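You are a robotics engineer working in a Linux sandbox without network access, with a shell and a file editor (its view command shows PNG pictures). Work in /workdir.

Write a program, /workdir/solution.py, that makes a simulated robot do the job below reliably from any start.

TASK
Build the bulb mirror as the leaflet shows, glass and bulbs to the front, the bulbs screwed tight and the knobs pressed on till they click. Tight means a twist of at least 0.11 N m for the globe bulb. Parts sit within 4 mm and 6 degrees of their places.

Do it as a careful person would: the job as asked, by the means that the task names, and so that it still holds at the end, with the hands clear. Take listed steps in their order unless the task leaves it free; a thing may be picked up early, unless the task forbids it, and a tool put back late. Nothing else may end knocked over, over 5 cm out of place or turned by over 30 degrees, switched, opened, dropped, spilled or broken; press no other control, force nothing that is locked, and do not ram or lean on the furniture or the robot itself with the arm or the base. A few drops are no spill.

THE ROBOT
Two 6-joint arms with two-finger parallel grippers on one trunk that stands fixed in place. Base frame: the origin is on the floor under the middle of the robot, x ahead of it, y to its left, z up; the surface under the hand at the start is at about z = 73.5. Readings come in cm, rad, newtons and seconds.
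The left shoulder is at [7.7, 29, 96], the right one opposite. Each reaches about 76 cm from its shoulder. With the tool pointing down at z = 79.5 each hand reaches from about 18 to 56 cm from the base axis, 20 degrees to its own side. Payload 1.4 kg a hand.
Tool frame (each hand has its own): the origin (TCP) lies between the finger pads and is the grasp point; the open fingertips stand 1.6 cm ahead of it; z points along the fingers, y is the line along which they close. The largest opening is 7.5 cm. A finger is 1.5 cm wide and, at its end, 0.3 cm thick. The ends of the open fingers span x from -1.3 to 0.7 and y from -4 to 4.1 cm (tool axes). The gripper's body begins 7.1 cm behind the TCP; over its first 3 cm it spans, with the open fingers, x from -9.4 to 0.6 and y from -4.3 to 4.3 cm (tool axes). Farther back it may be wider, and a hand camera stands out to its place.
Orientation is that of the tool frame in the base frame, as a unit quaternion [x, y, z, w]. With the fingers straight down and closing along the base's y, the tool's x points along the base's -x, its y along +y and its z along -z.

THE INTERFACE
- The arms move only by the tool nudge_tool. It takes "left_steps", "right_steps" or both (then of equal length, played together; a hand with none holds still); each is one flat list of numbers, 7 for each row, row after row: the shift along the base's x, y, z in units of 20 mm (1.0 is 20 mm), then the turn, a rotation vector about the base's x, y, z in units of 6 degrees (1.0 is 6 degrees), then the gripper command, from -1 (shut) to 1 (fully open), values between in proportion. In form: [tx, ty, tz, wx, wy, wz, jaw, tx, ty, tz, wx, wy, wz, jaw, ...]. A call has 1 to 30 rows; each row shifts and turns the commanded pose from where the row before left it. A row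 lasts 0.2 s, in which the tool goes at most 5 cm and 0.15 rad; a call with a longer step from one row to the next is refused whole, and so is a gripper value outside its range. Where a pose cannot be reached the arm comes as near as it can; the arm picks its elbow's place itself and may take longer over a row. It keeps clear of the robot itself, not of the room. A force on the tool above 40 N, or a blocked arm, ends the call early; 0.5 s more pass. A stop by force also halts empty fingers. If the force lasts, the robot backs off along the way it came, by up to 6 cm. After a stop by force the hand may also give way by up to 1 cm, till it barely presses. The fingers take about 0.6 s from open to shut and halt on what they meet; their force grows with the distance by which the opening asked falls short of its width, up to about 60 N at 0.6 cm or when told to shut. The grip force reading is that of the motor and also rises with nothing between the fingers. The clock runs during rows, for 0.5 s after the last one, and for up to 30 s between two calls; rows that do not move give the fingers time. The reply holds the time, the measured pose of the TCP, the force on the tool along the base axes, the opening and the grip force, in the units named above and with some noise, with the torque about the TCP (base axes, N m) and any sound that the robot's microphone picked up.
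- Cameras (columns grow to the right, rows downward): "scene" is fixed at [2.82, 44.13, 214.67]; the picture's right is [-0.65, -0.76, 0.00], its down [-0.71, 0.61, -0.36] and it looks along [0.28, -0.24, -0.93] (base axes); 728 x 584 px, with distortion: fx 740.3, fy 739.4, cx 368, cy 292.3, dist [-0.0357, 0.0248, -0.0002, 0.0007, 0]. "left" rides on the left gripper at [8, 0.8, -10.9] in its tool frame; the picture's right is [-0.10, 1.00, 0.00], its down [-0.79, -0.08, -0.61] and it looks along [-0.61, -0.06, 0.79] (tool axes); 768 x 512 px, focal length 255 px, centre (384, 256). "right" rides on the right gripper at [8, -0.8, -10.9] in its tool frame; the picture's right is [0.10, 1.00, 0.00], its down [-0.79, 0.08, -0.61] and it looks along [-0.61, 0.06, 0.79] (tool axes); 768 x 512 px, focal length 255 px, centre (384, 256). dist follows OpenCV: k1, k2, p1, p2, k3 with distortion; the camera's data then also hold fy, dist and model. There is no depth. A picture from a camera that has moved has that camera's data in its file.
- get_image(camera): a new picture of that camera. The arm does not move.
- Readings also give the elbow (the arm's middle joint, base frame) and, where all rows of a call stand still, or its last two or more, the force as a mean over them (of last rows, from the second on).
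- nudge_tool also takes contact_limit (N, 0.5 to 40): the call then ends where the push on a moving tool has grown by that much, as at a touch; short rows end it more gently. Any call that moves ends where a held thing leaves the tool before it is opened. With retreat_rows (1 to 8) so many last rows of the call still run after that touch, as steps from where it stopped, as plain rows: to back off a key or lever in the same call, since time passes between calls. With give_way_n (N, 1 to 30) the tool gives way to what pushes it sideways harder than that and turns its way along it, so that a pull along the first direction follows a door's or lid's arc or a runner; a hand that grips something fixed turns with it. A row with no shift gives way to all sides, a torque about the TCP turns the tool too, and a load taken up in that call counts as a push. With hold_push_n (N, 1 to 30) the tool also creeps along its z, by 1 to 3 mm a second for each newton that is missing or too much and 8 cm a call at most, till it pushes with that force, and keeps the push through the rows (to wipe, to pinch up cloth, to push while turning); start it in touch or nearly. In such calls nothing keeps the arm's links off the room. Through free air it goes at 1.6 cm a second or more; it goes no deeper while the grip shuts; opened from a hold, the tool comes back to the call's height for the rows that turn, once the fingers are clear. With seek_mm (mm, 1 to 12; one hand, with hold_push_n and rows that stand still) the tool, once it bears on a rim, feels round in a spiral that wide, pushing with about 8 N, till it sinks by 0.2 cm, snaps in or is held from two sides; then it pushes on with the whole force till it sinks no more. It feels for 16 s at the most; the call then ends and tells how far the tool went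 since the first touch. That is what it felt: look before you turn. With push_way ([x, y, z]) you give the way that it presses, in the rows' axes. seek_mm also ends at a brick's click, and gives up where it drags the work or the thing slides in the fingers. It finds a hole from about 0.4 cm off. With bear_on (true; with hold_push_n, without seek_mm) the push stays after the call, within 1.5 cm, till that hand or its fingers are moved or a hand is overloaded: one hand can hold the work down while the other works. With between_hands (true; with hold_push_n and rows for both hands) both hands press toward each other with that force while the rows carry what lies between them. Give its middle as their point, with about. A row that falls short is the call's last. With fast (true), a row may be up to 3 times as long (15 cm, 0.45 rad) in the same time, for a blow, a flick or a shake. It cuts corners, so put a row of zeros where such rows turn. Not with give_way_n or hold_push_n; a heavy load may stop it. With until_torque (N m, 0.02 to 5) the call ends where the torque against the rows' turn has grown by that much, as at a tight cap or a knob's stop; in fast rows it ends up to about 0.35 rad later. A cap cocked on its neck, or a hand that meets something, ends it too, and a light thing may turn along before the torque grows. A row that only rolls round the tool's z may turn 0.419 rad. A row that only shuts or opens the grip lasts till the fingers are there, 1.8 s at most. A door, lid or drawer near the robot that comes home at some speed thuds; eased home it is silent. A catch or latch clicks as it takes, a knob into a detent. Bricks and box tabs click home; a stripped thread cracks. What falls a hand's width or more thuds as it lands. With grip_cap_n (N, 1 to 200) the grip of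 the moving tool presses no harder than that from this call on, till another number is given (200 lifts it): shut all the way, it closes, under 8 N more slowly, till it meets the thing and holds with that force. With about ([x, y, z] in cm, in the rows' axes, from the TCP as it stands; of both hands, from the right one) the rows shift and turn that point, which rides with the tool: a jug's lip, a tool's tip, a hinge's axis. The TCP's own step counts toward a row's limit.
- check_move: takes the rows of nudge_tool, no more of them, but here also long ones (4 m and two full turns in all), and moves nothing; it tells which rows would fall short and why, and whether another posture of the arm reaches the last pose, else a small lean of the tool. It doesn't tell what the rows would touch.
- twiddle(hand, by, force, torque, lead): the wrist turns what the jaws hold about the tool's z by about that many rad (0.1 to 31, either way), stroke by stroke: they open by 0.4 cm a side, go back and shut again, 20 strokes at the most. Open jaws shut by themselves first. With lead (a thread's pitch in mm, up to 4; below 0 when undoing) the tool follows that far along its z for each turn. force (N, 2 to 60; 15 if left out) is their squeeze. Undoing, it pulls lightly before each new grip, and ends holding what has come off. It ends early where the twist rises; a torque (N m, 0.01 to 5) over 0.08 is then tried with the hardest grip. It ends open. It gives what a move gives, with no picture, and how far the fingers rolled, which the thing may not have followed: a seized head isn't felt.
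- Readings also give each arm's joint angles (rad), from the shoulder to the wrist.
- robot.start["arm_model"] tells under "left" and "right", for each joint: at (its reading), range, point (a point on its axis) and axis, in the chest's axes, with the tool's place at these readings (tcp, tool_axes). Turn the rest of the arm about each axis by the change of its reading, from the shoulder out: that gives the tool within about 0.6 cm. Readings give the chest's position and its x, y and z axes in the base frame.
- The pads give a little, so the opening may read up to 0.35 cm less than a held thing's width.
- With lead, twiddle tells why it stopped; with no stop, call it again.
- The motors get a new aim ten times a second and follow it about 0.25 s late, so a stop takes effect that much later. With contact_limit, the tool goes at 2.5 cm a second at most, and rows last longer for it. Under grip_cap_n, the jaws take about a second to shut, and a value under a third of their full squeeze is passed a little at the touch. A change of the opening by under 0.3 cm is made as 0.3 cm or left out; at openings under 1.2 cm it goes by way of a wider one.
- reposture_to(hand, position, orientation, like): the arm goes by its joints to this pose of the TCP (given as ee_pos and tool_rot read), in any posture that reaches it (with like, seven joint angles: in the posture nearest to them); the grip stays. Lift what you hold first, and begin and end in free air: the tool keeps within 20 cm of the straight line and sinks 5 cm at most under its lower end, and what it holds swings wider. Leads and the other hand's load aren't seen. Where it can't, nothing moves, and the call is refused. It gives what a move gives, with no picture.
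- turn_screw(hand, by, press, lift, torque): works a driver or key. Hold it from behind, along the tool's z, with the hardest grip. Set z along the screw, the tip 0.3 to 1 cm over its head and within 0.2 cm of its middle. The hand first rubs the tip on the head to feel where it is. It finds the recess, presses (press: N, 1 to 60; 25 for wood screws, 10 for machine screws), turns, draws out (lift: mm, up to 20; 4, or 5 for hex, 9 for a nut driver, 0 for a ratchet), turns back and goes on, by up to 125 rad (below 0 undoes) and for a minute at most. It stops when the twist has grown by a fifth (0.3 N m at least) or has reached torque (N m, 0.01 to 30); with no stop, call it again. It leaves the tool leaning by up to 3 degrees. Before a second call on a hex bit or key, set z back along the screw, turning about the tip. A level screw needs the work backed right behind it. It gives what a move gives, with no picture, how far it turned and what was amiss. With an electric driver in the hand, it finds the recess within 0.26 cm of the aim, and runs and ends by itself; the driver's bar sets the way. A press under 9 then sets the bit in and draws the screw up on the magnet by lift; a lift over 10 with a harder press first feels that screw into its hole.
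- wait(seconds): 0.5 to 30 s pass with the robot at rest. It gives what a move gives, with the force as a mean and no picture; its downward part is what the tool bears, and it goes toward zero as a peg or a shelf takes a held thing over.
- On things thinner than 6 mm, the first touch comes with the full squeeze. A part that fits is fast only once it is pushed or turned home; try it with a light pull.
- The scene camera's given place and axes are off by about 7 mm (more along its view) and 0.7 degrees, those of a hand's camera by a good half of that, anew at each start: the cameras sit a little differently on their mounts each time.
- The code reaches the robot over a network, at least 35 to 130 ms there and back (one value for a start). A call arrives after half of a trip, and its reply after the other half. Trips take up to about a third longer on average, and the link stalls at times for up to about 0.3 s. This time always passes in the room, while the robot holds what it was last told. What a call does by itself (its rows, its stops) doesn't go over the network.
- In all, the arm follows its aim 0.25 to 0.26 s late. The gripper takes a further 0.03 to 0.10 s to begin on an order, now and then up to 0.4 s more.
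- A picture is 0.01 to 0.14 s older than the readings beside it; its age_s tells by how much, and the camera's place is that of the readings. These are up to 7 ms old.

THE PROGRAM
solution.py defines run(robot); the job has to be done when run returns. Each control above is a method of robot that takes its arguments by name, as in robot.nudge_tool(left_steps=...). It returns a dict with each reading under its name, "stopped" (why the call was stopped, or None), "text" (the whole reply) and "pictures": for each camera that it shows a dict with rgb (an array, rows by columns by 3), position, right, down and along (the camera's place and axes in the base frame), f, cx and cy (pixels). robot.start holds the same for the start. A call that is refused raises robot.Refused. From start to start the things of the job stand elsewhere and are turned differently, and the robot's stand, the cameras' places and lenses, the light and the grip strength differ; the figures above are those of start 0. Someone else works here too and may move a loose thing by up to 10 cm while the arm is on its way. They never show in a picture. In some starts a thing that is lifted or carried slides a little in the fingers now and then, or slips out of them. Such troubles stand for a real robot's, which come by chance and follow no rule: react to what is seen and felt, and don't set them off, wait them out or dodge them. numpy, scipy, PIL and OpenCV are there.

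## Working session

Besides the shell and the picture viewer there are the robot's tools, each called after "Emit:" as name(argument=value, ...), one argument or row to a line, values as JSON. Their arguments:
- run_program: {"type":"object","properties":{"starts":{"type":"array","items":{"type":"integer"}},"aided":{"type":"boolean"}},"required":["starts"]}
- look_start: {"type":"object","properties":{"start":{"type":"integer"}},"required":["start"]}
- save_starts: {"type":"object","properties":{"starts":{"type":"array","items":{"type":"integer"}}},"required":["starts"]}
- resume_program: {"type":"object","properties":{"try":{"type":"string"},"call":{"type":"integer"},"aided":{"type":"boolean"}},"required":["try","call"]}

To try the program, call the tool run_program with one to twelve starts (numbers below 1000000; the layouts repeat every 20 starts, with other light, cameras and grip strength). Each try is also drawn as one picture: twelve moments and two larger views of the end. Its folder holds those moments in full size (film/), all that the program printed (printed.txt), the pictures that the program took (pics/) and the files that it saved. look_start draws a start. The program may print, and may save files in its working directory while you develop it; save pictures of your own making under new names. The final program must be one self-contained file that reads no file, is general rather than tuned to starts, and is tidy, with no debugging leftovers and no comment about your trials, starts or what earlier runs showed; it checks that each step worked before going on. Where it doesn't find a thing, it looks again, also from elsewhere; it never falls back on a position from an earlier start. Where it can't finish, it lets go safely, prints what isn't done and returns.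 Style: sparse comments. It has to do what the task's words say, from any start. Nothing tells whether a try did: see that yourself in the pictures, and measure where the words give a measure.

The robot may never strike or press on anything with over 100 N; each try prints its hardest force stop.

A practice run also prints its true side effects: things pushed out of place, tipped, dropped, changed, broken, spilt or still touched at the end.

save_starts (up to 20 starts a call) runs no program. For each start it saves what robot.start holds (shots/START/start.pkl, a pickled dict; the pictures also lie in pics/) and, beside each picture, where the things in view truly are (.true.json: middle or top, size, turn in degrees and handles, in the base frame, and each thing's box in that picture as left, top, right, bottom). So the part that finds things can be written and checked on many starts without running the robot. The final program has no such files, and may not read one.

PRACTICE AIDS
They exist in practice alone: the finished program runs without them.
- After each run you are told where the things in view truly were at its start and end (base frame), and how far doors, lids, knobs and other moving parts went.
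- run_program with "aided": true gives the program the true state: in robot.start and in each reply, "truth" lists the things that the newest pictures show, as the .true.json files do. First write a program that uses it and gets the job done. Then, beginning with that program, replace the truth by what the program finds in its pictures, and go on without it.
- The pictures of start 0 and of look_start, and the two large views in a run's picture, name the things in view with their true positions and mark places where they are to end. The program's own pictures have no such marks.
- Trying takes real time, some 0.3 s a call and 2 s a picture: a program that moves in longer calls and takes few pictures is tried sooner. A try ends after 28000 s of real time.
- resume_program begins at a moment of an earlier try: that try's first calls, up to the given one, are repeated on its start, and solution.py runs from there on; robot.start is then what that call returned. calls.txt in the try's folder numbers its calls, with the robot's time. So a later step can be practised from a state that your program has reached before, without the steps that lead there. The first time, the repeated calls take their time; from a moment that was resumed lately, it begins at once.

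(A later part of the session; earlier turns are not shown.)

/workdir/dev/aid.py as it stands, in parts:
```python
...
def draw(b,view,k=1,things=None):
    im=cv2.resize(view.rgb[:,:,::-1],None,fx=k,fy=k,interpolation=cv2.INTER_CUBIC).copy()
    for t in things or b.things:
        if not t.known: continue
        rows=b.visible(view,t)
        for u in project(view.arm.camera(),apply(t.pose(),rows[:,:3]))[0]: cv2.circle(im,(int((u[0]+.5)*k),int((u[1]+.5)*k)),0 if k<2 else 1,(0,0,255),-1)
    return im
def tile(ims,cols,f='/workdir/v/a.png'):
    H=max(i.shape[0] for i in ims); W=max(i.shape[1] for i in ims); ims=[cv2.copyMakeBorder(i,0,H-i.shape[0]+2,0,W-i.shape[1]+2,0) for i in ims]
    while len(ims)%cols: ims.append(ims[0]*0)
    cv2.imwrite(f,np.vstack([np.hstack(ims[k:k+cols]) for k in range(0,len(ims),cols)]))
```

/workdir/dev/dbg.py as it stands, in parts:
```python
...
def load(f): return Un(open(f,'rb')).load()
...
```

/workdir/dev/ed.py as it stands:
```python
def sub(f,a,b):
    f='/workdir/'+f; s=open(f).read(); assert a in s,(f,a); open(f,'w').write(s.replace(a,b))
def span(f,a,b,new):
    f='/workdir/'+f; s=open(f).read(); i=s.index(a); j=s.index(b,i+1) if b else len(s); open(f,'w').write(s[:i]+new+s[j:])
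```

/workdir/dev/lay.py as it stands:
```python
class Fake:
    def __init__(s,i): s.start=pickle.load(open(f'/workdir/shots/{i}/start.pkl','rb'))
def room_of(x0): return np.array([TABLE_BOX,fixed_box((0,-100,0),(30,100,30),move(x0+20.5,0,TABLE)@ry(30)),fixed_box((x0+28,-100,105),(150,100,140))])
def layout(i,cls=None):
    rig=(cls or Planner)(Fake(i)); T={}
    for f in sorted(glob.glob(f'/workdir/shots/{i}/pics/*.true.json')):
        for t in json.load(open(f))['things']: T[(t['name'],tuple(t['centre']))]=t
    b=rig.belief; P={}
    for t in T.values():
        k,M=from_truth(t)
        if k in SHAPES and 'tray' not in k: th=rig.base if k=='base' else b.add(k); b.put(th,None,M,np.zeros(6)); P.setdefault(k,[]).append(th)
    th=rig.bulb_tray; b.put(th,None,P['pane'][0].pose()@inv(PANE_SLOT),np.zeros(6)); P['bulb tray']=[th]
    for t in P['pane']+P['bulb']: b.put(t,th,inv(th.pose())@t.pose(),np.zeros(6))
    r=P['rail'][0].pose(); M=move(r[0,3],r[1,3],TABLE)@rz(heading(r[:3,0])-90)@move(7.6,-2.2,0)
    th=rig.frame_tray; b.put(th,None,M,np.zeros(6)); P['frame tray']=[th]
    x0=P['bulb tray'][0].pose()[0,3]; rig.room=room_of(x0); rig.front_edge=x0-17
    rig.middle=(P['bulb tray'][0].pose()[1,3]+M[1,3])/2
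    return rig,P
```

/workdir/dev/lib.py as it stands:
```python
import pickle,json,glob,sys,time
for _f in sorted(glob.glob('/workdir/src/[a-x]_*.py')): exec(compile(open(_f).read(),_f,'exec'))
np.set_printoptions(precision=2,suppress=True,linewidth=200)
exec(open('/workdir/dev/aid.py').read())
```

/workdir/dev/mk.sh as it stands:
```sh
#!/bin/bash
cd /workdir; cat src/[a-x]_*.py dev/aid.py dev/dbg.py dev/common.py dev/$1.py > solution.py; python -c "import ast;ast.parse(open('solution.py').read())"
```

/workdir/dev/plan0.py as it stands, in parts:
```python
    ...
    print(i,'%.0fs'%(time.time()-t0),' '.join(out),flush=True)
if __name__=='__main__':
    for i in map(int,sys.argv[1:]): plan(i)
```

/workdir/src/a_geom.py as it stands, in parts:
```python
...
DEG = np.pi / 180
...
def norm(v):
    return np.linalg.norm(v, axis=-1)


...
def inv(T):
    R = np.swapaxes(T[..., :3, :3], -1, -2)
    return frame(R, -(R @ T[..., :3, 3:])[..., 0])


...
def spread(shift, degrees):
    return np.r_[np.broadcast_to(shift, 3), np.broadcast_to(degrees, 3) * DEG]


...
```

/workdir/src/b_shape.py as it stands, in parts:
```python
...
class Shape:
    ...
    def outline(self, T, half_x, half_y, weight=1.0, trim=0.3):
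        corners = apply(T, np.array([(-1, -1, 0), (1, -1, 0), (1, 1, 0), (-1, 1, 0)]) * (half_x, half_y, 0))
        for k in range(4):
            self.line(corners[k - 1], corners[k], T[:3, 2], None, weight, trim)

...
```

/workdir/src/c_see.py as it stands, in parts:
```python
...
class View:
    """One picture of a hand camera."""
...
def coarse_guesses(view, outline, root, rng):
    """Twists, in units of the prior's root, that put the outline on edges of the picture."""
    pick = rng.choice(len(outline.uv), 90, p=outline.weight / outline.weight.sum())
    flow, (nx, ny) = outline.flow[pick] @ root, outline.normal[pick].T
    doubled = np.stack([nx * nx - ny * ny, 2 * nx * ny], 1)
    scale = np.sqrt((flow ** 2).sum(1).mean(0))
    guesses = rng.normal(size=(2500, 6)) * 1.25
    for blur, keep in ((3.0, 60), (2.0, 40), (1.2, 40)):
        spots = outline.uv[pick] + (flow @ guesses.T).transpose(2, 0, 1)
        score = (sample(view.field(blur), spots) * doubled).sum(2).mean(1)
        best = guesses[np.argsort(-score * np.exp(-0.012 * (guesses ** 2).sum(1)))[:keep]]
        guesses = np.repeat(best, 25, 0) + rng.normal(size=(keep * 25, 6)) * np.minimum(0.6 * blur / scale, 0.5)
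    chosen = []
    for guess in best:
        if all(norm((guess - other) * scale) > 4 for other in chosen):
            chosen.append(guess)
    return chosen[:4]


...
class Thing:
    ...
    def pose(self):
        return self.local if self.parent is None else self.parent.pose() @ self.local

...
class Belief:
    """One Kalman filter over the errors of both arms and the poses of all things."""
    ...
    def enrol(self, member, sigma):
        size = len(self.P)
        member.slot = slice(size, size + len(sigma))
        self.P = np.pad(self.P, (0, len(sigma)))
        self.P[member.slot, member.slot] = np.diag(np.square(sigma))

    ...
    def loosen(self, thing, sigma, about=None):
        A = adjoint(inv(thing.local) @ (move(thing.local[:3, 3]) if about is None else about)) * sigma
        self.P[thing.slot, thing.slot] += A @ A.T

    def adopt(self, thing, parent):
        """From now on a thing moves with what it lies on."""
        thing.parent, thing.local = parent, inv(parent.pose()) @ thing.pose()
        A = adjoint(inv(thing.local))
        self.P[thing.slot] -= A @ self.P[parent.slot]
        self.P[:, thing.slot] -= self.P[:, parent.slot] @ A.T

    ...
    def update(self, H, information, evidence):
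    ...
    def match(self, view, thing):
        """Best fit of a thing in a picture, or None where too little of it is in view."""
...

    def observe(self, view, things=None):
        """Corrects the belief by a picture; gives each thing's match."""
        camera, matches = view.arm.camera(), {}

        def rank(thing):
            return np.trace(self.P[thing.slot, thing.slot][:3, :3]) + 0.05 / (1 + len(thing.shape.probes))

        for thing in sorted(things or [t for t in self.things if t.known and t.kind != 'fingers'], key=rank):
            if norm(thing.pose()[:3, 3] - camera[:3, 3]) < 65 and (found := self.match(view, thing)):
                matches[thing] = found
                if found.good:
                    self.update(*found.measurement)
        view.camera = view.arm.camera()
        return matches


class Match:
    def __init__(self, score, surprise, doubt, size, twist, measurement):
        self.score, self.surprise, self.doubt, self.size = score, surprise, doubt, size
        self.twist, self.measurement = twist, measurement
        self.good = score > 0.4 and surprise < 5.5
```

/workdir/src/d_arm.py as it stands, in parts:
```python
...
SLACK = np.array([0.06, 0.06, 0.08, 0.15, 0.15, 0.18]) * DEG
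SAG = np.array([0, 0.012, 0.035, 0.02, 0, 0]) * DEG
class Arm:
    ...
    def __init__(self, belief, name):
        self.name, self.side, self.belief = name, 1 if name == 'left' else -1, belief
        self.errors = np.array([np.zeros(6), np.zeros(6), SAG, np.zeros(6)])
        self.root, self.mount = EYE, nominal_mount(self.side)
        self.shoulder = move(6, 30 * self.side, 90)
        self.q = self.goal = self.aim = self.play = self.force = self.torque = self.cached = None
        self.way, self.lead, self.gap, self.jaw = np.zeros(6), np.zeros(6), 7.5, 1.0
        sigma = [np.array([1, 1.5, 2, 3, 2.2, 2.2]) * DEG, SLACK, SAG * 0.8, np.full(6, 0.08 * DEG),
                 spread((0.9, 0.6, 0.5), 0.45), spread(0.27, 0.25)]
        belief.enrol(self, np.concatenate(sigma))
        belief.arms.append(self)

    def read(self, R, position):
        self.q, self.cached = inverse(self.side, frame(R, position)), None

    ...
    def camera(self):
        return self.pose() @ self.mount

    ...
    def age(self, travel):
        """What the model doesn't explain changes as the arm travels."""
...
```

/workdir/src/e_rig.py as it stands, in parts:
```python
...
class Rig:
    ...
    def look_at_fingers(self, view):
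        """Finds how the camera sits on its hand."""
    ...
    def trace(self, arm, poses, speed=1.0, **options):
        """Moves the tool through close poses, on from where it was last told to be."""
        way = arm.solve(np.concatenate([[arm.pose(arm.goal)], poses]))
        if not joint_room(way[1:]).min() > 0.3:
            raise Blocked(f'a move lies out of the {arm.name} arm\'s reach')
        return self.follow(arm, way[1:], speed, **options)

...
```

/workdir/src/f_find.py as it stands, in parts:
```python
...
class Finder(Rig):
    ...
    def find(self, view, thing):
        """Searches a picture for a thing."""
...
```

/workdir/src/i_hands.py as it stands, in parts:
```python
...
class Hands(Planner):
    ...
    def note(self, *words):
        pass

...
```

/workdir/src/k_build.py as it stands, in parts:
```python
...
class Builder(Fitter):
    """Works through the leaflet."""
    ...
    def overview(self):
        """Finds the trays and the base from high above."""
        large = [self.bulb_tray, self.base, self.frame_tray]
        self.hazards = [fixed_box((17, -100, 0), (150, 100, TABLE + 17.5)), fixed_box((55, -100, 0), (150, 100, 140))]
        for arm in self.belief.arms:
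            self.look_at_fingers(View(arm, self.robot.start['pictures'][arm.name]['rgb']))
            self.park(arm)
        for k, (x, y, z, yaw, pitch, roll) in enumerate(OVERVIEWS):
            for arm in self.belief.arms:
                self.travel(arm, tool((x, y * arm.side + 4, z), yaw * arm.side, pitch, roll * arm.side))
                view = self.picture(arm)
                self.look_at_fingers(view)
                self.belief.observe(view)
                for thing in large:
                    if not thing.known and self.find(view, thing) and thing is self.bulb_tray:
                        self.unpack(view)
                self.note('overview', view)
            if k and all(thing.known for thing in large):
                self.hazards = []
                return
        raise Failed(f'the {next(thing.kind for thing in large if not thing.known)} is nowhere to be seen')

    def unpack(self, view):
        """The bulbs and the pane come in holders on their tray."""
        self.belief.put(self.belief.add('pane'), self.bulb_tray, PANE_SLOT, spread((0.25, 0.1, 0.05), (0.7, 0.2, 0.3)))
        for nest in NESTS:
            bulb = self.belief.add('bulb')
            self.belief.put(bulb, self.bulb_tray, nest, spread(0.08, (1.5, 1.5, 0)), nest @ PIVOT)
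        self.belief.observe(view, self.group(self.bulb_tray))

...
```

```bash
cd /workdir; head -14 runs/021_start3/printed.txt; cat dev/ov.py; ls runs/021_start3 | head -50 | tr '\n' ' '; python dev/ov.py 021_start3 3 0.8 - 6 8 10 12 14 16
```

```text
  found frame tray [36.22 36.12 73.5 ] -91.0
  found bulb tray [ 35.93 -30.49  73.5 ] -90.0
  found base [33.05  1.26 73.52] -120.0
  look 12 l ba0.16/5/5 fr0.85/3/3
  found rail [35.54 41.07 75.57] -1.0
  found post [44.37 35.85 75.51] 98.0
  look 14 l ba0.01/0/3 fr0.62/5/2 ra0.69/2/1 po0.57/3/1
  look 16 l bu0.29/3/4 bu0.32/2/3 ba0.19/4/3 fr0.85/4/2 ra0.80/4/1 po0.87/2/0
  found post [24.41 25.71 75.53] -91.0
  look 18 l bu0.23/4/3 bu0.34/5/3 ba0.25/3/2 po0.66/2/1 fr0.81/1/1 ra0.76/2/0 po0.82/1/0
  found finial [26.99 15.98 73.5 ] -0.0
  look 20 l ba0.30/4/2 po0.73/2/1 fr0.73/1/1 ra0.77/4/1 po0.84/1/0
  look 22 l po0.77/5/3 ba0.09/3/1 fi0.72/1/1 fr0.54/2/1
  look 24 l fr0.91/2/2 ra0.71/3/1 po0.69/4/0
exec(open('/workdir/dev/lib.py').read()); exec(open('/workdir/dev/dbg.py').read())
# ov.py run cols scale crop calls...
run=glob.glob(f'/workdir/runs/{sys.argv[1]}*')[0]; cols=int(sys.argv[2]); k=float(sys.argv[3]); crop=sys.argv[4]; ims=[]
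for c in sys.argv[5:]:
    raw=c.endswith('r'); c=c.rstrip('r')
    b,arm,tr=load(f'{run}/p{int(c):04d}.pkl'); rgb=cv2.imread(f'{run}/p{int(c):04d}.jpg')[:,:,::-1].copy()
    v=View(arm,rgb); im=draw(b,v,k,[] if False else None) if not raw else cv2.resize(rgb[:,:,::-1],None,fx=k,fy=k,interpolation=cv2.INTER_CUBIC)
    if crop.startswith('c'):
        x,y,h=map(int,crop[1:].split(',')); x0,y0,x1,y1=x-h,y-h,x+h,y+h
    elif crop.startswith('t'):
        a=b.arms[0 if crop[1]=='l' else 1]; th=[t for t in b.things if t.parent is a]; p=(th[0].pose() if th else a.pose())[:3,3]
        x,y=project(arm.camera(),p)[0].astype(int); h=int(crop[2:]); x=np.clip(x,h,768-h); y=np.clip(y,h,512-h); x0,y0,x1,y1=x-h,y-h,x+h,y+h
    elif crop!='-': x0,y0,x1,y1=map(int,crop.split(','))
    if crop!='-': im=im[int(y0*k):int(y1*k),int(x0*k):int(x1*k)].copy()
    cv2.putText(im,c+arm.name[0],(4,14),0,0.5,(0,0,255),1); ims.append(im)
tile(ims,cols)
c0068.pkl calls.txt film film.png log.pkl p0004.jpg p0004.pkl p0006.jpg p0006.pkl p0008.jpg p0008.pkl p0010.jpg p0010.pkl p0012.jpg p0012.pkl p0014.jpg p0014.pkl p0016.jpg p0016.pkl p0018.jpg p0018.pkl p0020.jpg p0020.pkl p0022.jpg p0022.pkl p0024.jpg p0024.pkl p0026.jpg p0026.pkl p0028.jpg p0028.pkl p0030.jpg p0030.pkl p0032.jpg p0032.pkl p0034.jpg p0034.pkl p0036.jpg p0036.pkl p0038.jpg p0038.pkl p0040.jpg p0040.pkl p0042.jpg p0042.pkl p0044.jpg p0044.pkl p0046.jpg p0046.pkl p0048.jpg 
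```

View /workdir/v/a.png

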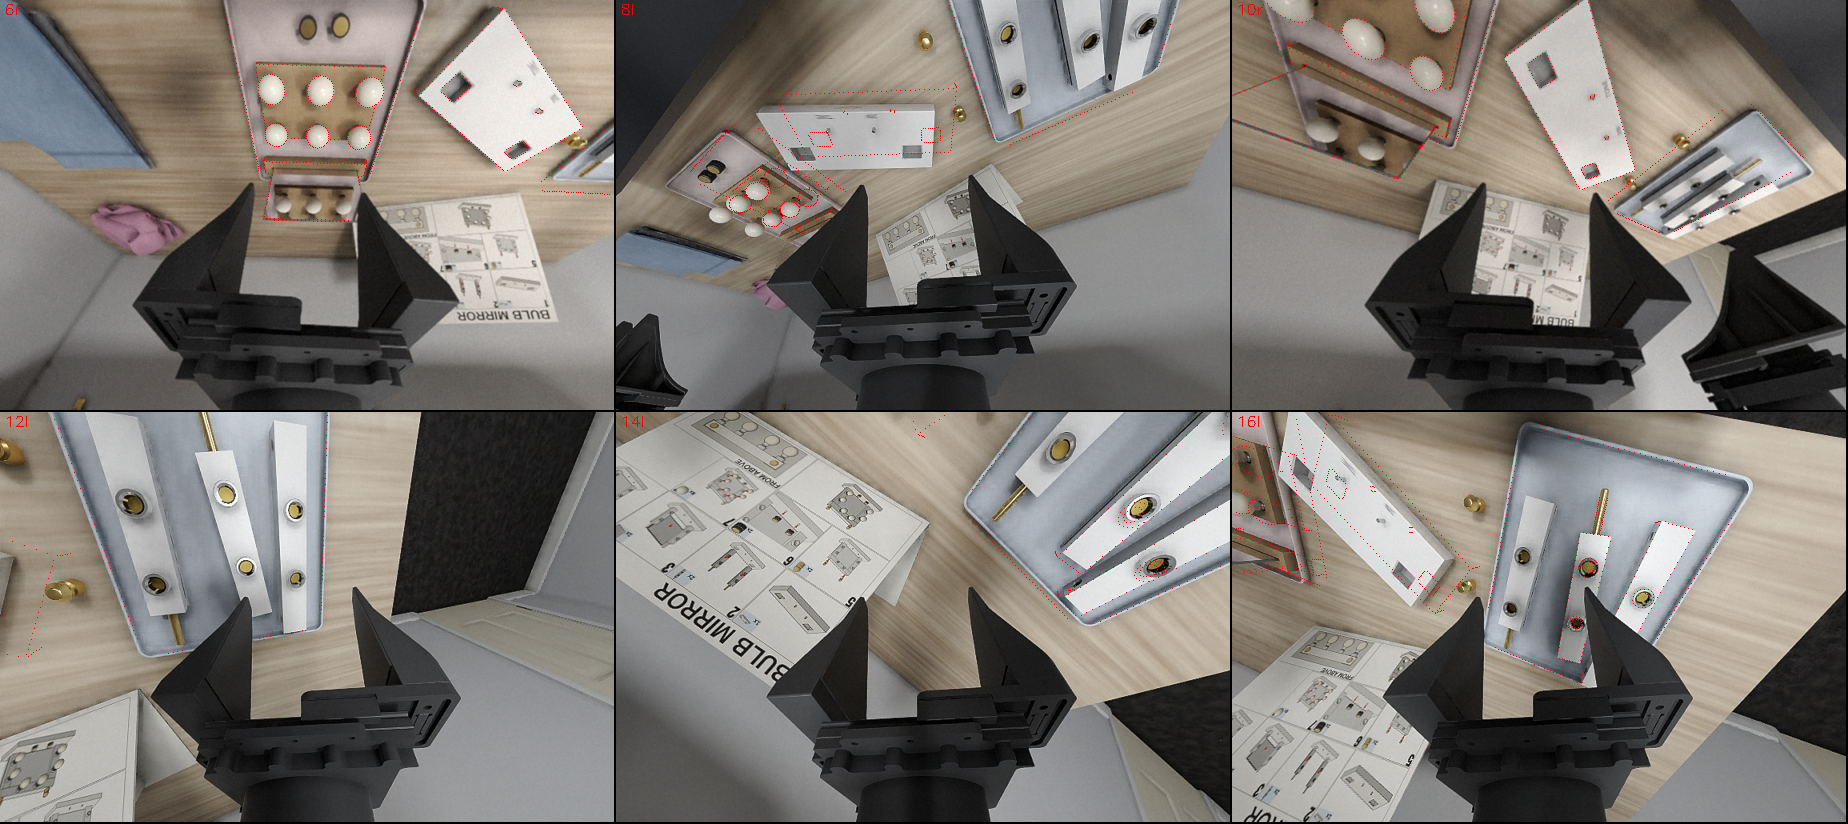

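```bash
cd /workdir; cat dev/x8.py; head -12 dev/det0.py; ls runs/021_start3/pics | head; cat runs/021_start3/pics/*002*.json | head -c 900; head -12 runs/021_start3/calls.txt | cut -c1-150; ls runs/020_start20 runs/020_start20/pics | head -40 | tr '\n' ' '; du -sh runs; df -h /workdir | tail -1
```

```text
LIMIT=600
@guarded
def run(robot):
    s=Dev(Spy(robot)); b=s.belief; rec=[]
    s.room=np.array([TABLE_BOX,fixed_box((17,-100,0),(150,100,91)),fixed_box((55,-100,0),(150,100,140))])
    for a in b.arms:
        im=s.robot.start['pictures'][a.name]['rgb']; cv2.imwrite(f's_{a.name}.jpg',im[:,:,::-1],[1,97]); rec.append((a.name,a.q,a.way,a.gap,f's_{a.name}.jpg'))
    for a in b.arms: s.park(a)
    for a in b.arms:
        k=a.side
        for x,y,z,yaw,pitch,roll in [(29,36,103,5,12,0),(30,10,102,-25,12,0),(38,14,98,-25,6,-45),(40,32,98,0,5,50),(33,46,98,20,5,-30)]:
            s.go(a,tool((x,y*k+4,z),yaw*k,pitch,roll*k)); v=s.picture(a); f=f's_{len(rec)}.jpg'; cv2.imwrite(f,v.rgb[:,:,::-1],[1,97]); rec.append((a.name,a.q,a.way,a.gap,f))
        s.park(a)
    pickle.dump((which(robot.start),rec),open('rec.pkl','wb'))
exec(open('/workdir/dev/lib.py').read()); exec(open('/workdir/dev/lay.py').read())
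def replay(run,cls=Finder):
    i,rec=pickle.load(open(f'/workdir/runs/{run}/rec.pkl','rb')); i=int(run.split('start')[1])%20; s=cls(Fake(i)); _,P=layout(i)
    def view(k):
        n,q,way,gap,f=rec[k]; a=s.left if n=='left' else s.right; tr=abs(q-a.q).max(); a.q,a.way,a.gap,a.cached=q,way,gap,None; a.age(tr)
        return View(a,cv2.imread(f'/workdir/runs/{run}/{f}')[:,:,::-1].copy())
    return s,P,view
def err(P,kind,pose):
    best=None
    for t in P[kind]:
        c=np.r_[centre_of(t),1]; d=norm((t.pose()@c-pose@c)[:3]); a=norm(difference(pose,t.pose())[3:])/DEG
        if kind in SMALL: a=0
000_left.json
000_left.png
000_right.json
000_right.png
000_scene.json
000_scene.png
005_left.json
005_left.png
007_right.json
007_right.png
1 4.3 s nudge_tool
2 6.8 s nudge_tool
3 8.5 s nudge_tool
4 8.5 s get_image
5 10.9 s nudge_tool
6 10.9 s get_image
7 14.3 s nudge_tool
8 14.3 s get_image
9 17.3 s nudge_tool
10 17.3 s get_image
11 20.9 s nudge_tool
12 21.0 s get_image
runs/020_start20: calls.txt film film.png log.pkl pics printed.txt rec.pkl s_10.jpg s_11.jpg s_2.jpg s_3.jpg s_4.jpg s_5.jpg s_6.jpg s_7.jpg s_8.jpg s_9.jpg s_left.jpg s_right.jpg solution.py  runs/020_start20/pics: 000_left.json 000_left.png 000_right.json 000_right.png 000_scene.json 000_scene.png 005_left.json 005_left.png 007_left.json 007_left.png 010_left.json 010_left.png 012_left.json 012_left.png 015_left.json 015_left.png 018_right.json 973M	runs
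/dev/vda        252G  2.7G   79G   4% /cat: 'runs/021_start3/pics/*002*.json': No such file or directory
```

```bash
cd /workdir; cat > dev/ovw.py <<'E'
exec(open('/workdir/dev/lib.py').read()); exec(open('/workdir/dev/lay.py').read())
def trial(i,order,seed=1,verbose=False):
    run=f'020_start{20+i}'; _,rec=pickle.load(open(f'/workdir/runs/{run}/rec.pkl','rb')); s=Builder(Fake(i)); _,P=layout(i); s.belief.rng=np.random.default_rng(seed)
    def view(k):
        n,q,way,gap,f=rec[k]; a=s.left if n=='left' else s.right; tr=abs(q-a.q).max(); a.q,a.way,a.gap,a.cached=q,way,gap,None; a.age(tr)
        return View(a,cv2.imread(f'/workdir/runs/{run}/{f}')[:,:,::-1].copy())
    for k in (0,1): s.look_at_fingers(view(k))
    out=[]; bad=0
    for k in order:
        v=view(k); s.look_at_fingers(v); m=s.belief.observe(v)
        for t in (s.bulb_tray,s.base,s.frame_tray):
            if not t.known and s.find(v,t) and t is s.bulb_tray: s.unpack(v)
        out.append(v.arm.name[0]+':'+','.join('%s%.0f/%.0f'%(t.kind[0]+t.kind[1]*(t.kind=='base'),x.score*10,x.doubt) for t,x in m.items() if t.kind not in('bulb','pane')))
        x=m.get(s.base); bad+=bool(x and x.size>100 and x.score<0.5)
    if verbose or bad: print(i,'BAD' if bad else '',' '.join(out),flush=True)
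    return bad
if __name__=='__main__':
    t0=time.time(); n=0
    for i in map(int,sys.argv[1:]):
        for order in ([2,7,3,8,4,9],[7,2,8,3,9,4],[7,4,8,3,9],[2,9,3,8,4]): n+=trial(i,order)>0
    print('bad',n,time.time()-t0)
E
(timeout 500 python dev/ovw.py 0 1 2 3 4 > /tmp/a.txt 2>&1 & timeout 500 python dev/ovw.py 5 6 7 8 9 > /tmp/b.txt 2>&1; wait); cat /tmp/a.txt /tmp/b.txt
```

```text
1 BAD l: r:ba8/34 l:ba1/2,f5/3,b3/1 r:ba9/1,b5/0 l:ba2/2,b3/3,f4/2 r:ba8/1,b4/0,f6/1
1 BAD r: l:ba2/6 r:ba9/1,b4/0 l:ba2/6,b1/3 r:ba9/1,b3/0 l:ba1/6,b1/4
2 BAD r: l:ba3/3,f5/2,b3/1 r:ba9/1,f7/1,b4/0 l:ba2/2,b4/1,f4/1 r:ba9/1,b5/0,f8/1
3 BAD l: r: l:ba1/4,b3/1,f7/7 r:ba9/1,b5/0,f5/5 l:ba1/2,b3/3,f9/2 r:ba9/1,b5/0,f5/1
bad 4 40.43663215637207
6 BAD r: l:ba1/7,b2/4,f2/4 r:ba9/1,b7/0,f8/1 l:ba3/7 r:b6/0,f7/1,ba9/0
7 BAD l: r: l:b7/1,f7/6,ba9/4 r:ba3/1,b3/1 l:ba8/1,b6/0,f8/1 r:ba4/3,b3/2
7 BAD r: l:ba8/22 r:b3/2,ba5/3 l:ba9/1,b6/0,f7/1 r:ba7/2,b3/1 l:ba8/1,b6/0,f7/1
7 BAD r: l:b6/1,ba8/5 r:b3/1,ba3/2 l:b7/0,ba9/0 r:b3/2,ba4/3
bad 4 38.494027853012085
```

```bash
cd /workdir; cat > dev/t.py <<'E'
exec(open('/workdir/dev/ed.py').read())
span('src/c_see.py',"    guesses = rng.normal(size=(2500, 6)) * 1.25","        spots = outline.uv[pick]",
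'''    wide = norm(scale) > 10
    guesses = rng.normal(size=(8000 if wide else 2500, 6)) * 1.25
    for blur, keep in ((6.0, 120), (4.0, 80)) * int(wide) + ((3.0, 60), (2.0, 40), (1.2, 40)):
''')
span('src/c_see.py',"    def observe(","class Match:",
'''    def mistakable(self, view, thing):
        """Whether a thing could be taken for a neighbour of its kind."""
        place = thing.pose()[:3, 3]
        doubt = np.linalg.inv(self.doubt(thing, view.arm, place) + 0.01 * np.eye(3))
        gaps = [t.pose()[:3, 3] - place for t in self.things if t.known and t.kind == thing.kind and t is not thing]
        return any(gap @ doubt @ gap < 60 for gap in gaps)

    def observe(self, view, things=None):
        """Corrects the belief by a picture, beginning with the things least in doubt; gives each thing's match."""
        eye, matches = view.arm.camera()[:3, 3], {}
        things = [t for t in things or self.things if t.known and norm(t.pose()[:3, 3] - eye) < 65]
        things.sort(key=lambda t: np.trace(self.doubt(t, view.arm, t.pose()[:3, 3])) + 0.05 / (1 + len(t.shape.probes)))
        for strict in (True, False):
            for thing in things:
                found = matches.get(thing)
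                if found is None and not self.mistakable(view, thing) or found and not found.good and found.doubt > 4:
                    found = self.match(view, thing)
                    if found:
                        found.good &= not strict or found.doubt < 4 or found.score > 0.6 and found.size > 60
                        matches[thing] = found
                    if found and found.good:
                        self.update(*found.measurement)
        view.camera = view.arm.camera()
        return matches


''')
sub('src/c_see.py',"self.good = score > 0.4 and surprise < 5.5","self.good = score > 0.4 + min(doubt, 20) / 150 and surprise < 5.5")
E
python dev/t.py; (timeout 500 python dev/ovw.py 0 1 2 3 4 > /tmp/a.txt 2>&1 & timeout 500 python dev/ovw.py 5 6 7 8 9 > /tmp/b.txt 2>&1; wait); cat /tmp/a.txt /tmp/b.txt
```

```text
bad 0 42.362876653671265
7 BAD l: r: l:f8/8,b7/7 r:b5/0,ba4/1 l:ba8/2,f9/1,b5/1
bad 1 41.15877676010132
```

```bash
cd /workdir; cat > dev/t.py <<'E'
exec(open('/workdir/dev/ed.py').read())
sub('src/c_see.py','''    def mistakable(self, view, thing):
        """Whether a thing could be taken for a neighbour of its kind."""''','''    def distinctness(self, view, thing):
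        """How many times its doubt a thing lies from the nearest of its kind."""''')
sub('src/c_see.py',"return any(gap @ doubt @ gap < 60 for gap in gaps)","return np.sqrt(min([gap @ doubt @ gap for gap in gaps], default=999))")
sub('src/c_see.py',"                if found is None and not self.mistakable(view, thing) or found and not found.good and found.doubt > 4:\n",
"                if (not found.good and found.doubt > 4) if found else self.distinctness(view, thing) > 4.5 + 3 * strict:\n")
E
python dev/t.py; cat > dev/t.py <<'E'
__name__='x'; exec(open('/workdir/dev/ovw.py').read())
ims=[]; ob=Belief.observe
def o(b,v,things=None):
    m=ob(b,v,things)
    if things is None: ims.append(draw(b,v,0.9))
    return m
Belief.observe=o
trial(7,[2,9,3,8,4,10],verbose=True); tile(ims[2:],2)
E
python dev/t.py
```

```text
7 BAD l: r: l:f8/8,b7/7 r:b5/0,ba4/1 l:ba8/2,f9/1,b5/1 r:b5/0,ba3/0
```

View /workdir/v/a.png

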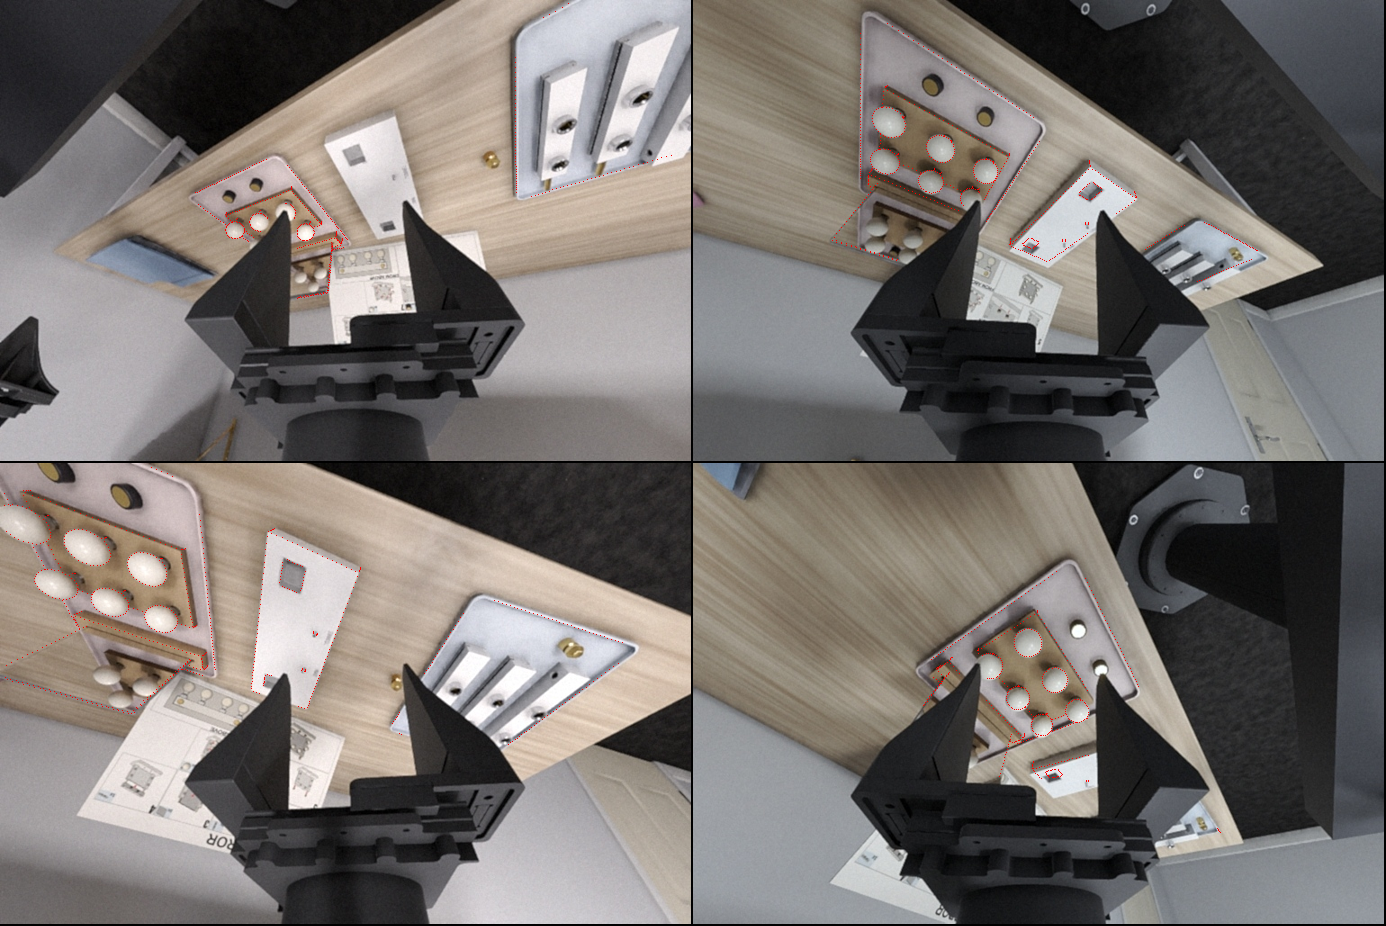

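```bash
cd /workdir; cat > dev/t.py <<'E'
exec(open('/workdir/dev/ed.py').read())
sub('src/c_see.py',"    def adopt(",'''    def soften(self, share):
        """Takes back some certainty about the arms and about what lies on the table."""
        for arm in self.arms:
            self.P[arm.slot, arm.slot] += np.diag((share * arm.sigma) ** 2)
        for thing in self.things:
            if thing.known and thing.parent is None:
                self.loosen(thing, share * spread((2, 2, 0.2), (0.5, 0.5, 4)))

    def adopt(''')
sub('src/d_arm.py','''        sigma = [np.array([1, 1.5, 2, 3, 2.2, 2.2]) * DEG, SLACK, SAG * 0.8, np.full(6, 0.08 * DEG),
                 spread((0.9, 0.6, 0.5), 0.45), spread(0.27, 0.25)]
        belief.enrol(self, np.concatenate(sigma))''','''        self.sigma = np.r_[np.array([1, 1.5, 2, 3, 2.2, 2.2]) * DEG, SLACK, SAG * 0.8, np.full(6, 0.08 * DEG),
                           spread((0.9, 0.6, 0.5), 0.45), spread(0.27, 0.25)]
        belief.enrol(self, self.sigma)''')
sub('src/k_build.py',"                self.note('overview', view)\n","                self.note('overview', view)\n            self.belief.soften(0.15)\n")
sub('dev/ovw.py',"        x=m.get(s.base)","        if len(out)%2==0 and len(out)<5: s.belief.soften(.15)\n        x=m.get(s.base)")
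sub('dev/ovw.py',"n+=trial(i,order)>0","n+=trial(i,order+[10,5,11,6])>0")
E
python dev/t.py; (timeout 500 python dev/ovw.py 0 1 2 3 4 > /tmp/a.txt 2>&1 & timeout 500 python dev/ovw.py 5 6 7 8 9 > /tmp/b.txt 2>&1; wait); cat /tmp/a.txt /tmp/b.txt
```

```text
bad 0 49.697927474975586
bad 0 49.098795890808105
```

```bash
cd /workdir; bash dev/mk.sh xf
```

```text
(no output)
```

Emit:
run_program(
  starts=[5],
)

```text
start 5: the program ran to its end; ended at 638 s after 354 calls; force stops 3, the hardest at 43 N; side effects: none; picture: runs/022_start5/film.png
truly, at the start (base frame, cm): mirror base middle [37.8, -1.6, 75.5], turned -94.0 degrees; mirror post middle [39.0, 27.7, 76.0], turned -90.0 degrees; mirror post middle [39.0, 20.0, 76.0], turned -90.0 degrees; mirror top rail middle [38.4, 35.6, 76.0], turned 0.0 degrees; gold finial middle [22.4, 33.5, 75.5], turned -46.0 degrees; gold finial middle [24.6, 17.8, 75.5], turned 25.0 degrees; mirror pane middle [47.6, -34.0, 82.1], turned -91.0 degrees; globe bulb middle [30.7, -26.2, 77.3], turned -91.0 degrees; globe bulb middle [30.6, -33.6, 77.3], turned -91.0 degrees; globe bulb middle [30.4, -41.0, 77.3], turned -91.0 degrees; globe bulb middle [38.2, -26.4, 77.3], turned -91.0 degrees; globe bulb middle [38.1, -33.8, 77.3], turned -91.0 degrees; globe bulb middle [37.9, -41.2, 77.3], turned -91.0 degrees; control knob middle [24.1, -29.5, 74.8], turned -91.0 degrees; control knob middle [24.1, -36.6, 74.8], turned -131.0 degrees; frame parts tray middle [36.2, 28.0, 74.3], turned -90.0 degrees
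truly, at the end (base frame, cm): mirror base middle [38.7, -7.7, 75.5], turned -149.0 degrees; mirror post middle [30.4, -14.4, 85.8], turned -149.0 degrees; mirror post middle [48.5, -3.7, 85.8], turned -149.0 degrees; mirror top rail middle [38.6, 37.2, 76.0], turned 0.0 degrees; gold finial middle [22.4, 33.6, 75.5], turned -45.0 degrees; gold finial middle [24.8, 17.9, 75.5], turned 26.0 degrees; mirror pane middle [40.0, -10.0, 84.4], turned -149.0 degrees; globe bulb middle [28.6, -35.2, 77.3], turned -100.0 degrees; globe bulb middle [27.4, -42.5, 77.3], turned -100.0 degrees; globe bulb middle [26.1, -49.8, 77.3], turned -100.0 degrees; globe bulb middle [36.0, -36.4, 77.3], turned -99.0 degrees; globe bulb middle [34.8, -43.8, 77.3], turned -100.0 degrees; globe bulb middle [33.6, -51.1, 77.3], turned -100.0 degrees; control knob middle [21.7, -37.5, 74.8], turned -100.0 degrees; control knob middle [20.6, -44.5, 74.8], turned -139.0 degrees; bulb tray middle [32.8, -43.5, 74.8], turned -100.0 degrees
m leant on something, up to 41 N | hardest press of base, trunk or arm so far: 46 N | stopped in row 5 (right hand): the arm was blocked (hand on the other arm); the commanded pose is now the measured one
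  look 331 r ra0.38/2/2 ba0.07/5/4
   !332 None the right forearm leant on something, up to 13 N | hardest press of base, trunk or arm so far: 46 N
  look 333 r ra0.52/2/2 fr0.03/0/1 ba0.08/5/4
   !334 None hardest press of base, trunk or arm so far: 46 N
   !335 None hardest press of base, trunk or arm so far: 46 N
  look 336 l ra0.76/0/1 fr0.58/1/1 ba0.06/4/6
   !337 None hardest press of base, trunk or arm so far: 46 N
   !338 None hardest press of base, trunk or arm so far: 46 N
  look 339 r ra0.38/3/2 ba0.14/0/3
seen 339 d [-0.02 -0.05  6.1 ] [ 0.  -0.3  0.1] sd [3.7 4.1 0.9] F [-0.39 -0.16 -0.7 ] gap 3.54
   !340 None hardest press of base, trunk or arm so far: 46 N
  look 341 r ra0.53/1/3 ba0.08/1/5
seen 341 d [-0.   -0.05  6.12] [ 0.  -0.4  0.1] sd [3.7 4.1 0.9] F [ 0.16  0.37 -1.  ] gap 3.54
TROUBLE 341 Lost('the base is not where it was') line_up < fit < fill < <lambda>
   !342 None hardest press of base, trunk or arm so far: 46 N
  look 343 l ra0.56/0/0 fr0.76/2/2 ba0.18/6/3
   !344 None hardest press of base, trunk or arm so far: 46 N
   !345 None hardest press of base, trunk or arm so far: 46 N
press 345 d [ 0.06 -0.1  -0.35] [ 0.3  0.  -0.3] sd [8.2 1.5 4.3] F [ 1.28 -2.21  0.9 ] gap 3.54 0.8
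   !346 None hardest press of base, trunk or arm so far: 46 N
press 346 d [ 0.22  0.01 -0.51] [ 0.2 -0.2 -0.6] sd [8.2 1.5 4.3] F [-1.63 -3.02  1.42] gap 3.54 1.3
   !347 None hardest press of base, trunk or arm so far: 46 N
press 347 d [ 0.33  0.08 -0.76] [ 0.1 -0.2 -0.6] sd [8.3 1.5 4.3] F [-1.39 -2.   -0.26] gap 3.54 -0.4
   !348 None hardest press of base, trunk or arm so far: 46 N
press 348 d [ 0.26  0.06 -1.04] [-0.1 -0.3 -0.5] sd [8.3 1.5 4.3] F [-0.51 -0.7   0.28] gap 3.54 0.2
   !349 None hardest press of base, trunk or arm so far: 46 N
press 349 d [-0.07 -0.05 -1.36] [-0.3  0.3  0.1] sd [8.4 1.5 4.3] F [1.07 0.48 1.33] gap 3.54 1.2
   !350 None hardest press of base, trunk or arm so far: 46 N
   !351 None hardest press of base, trunk or arm so far: 46 N
   !352 None hardest press of base, trunk or arm so far: 46 N
   !353 None hardest press of base, trunk or arm so far: 46 N
   !354 None hardest press of base, trunk or arm so far: 46 N
DONE ['rail', 'finial', 'finial', 'knob', 'knob', 'bulb', 'bulb', 'bulb', 'bulb', 'bulb', 'bulb'] 638.1 1059
```

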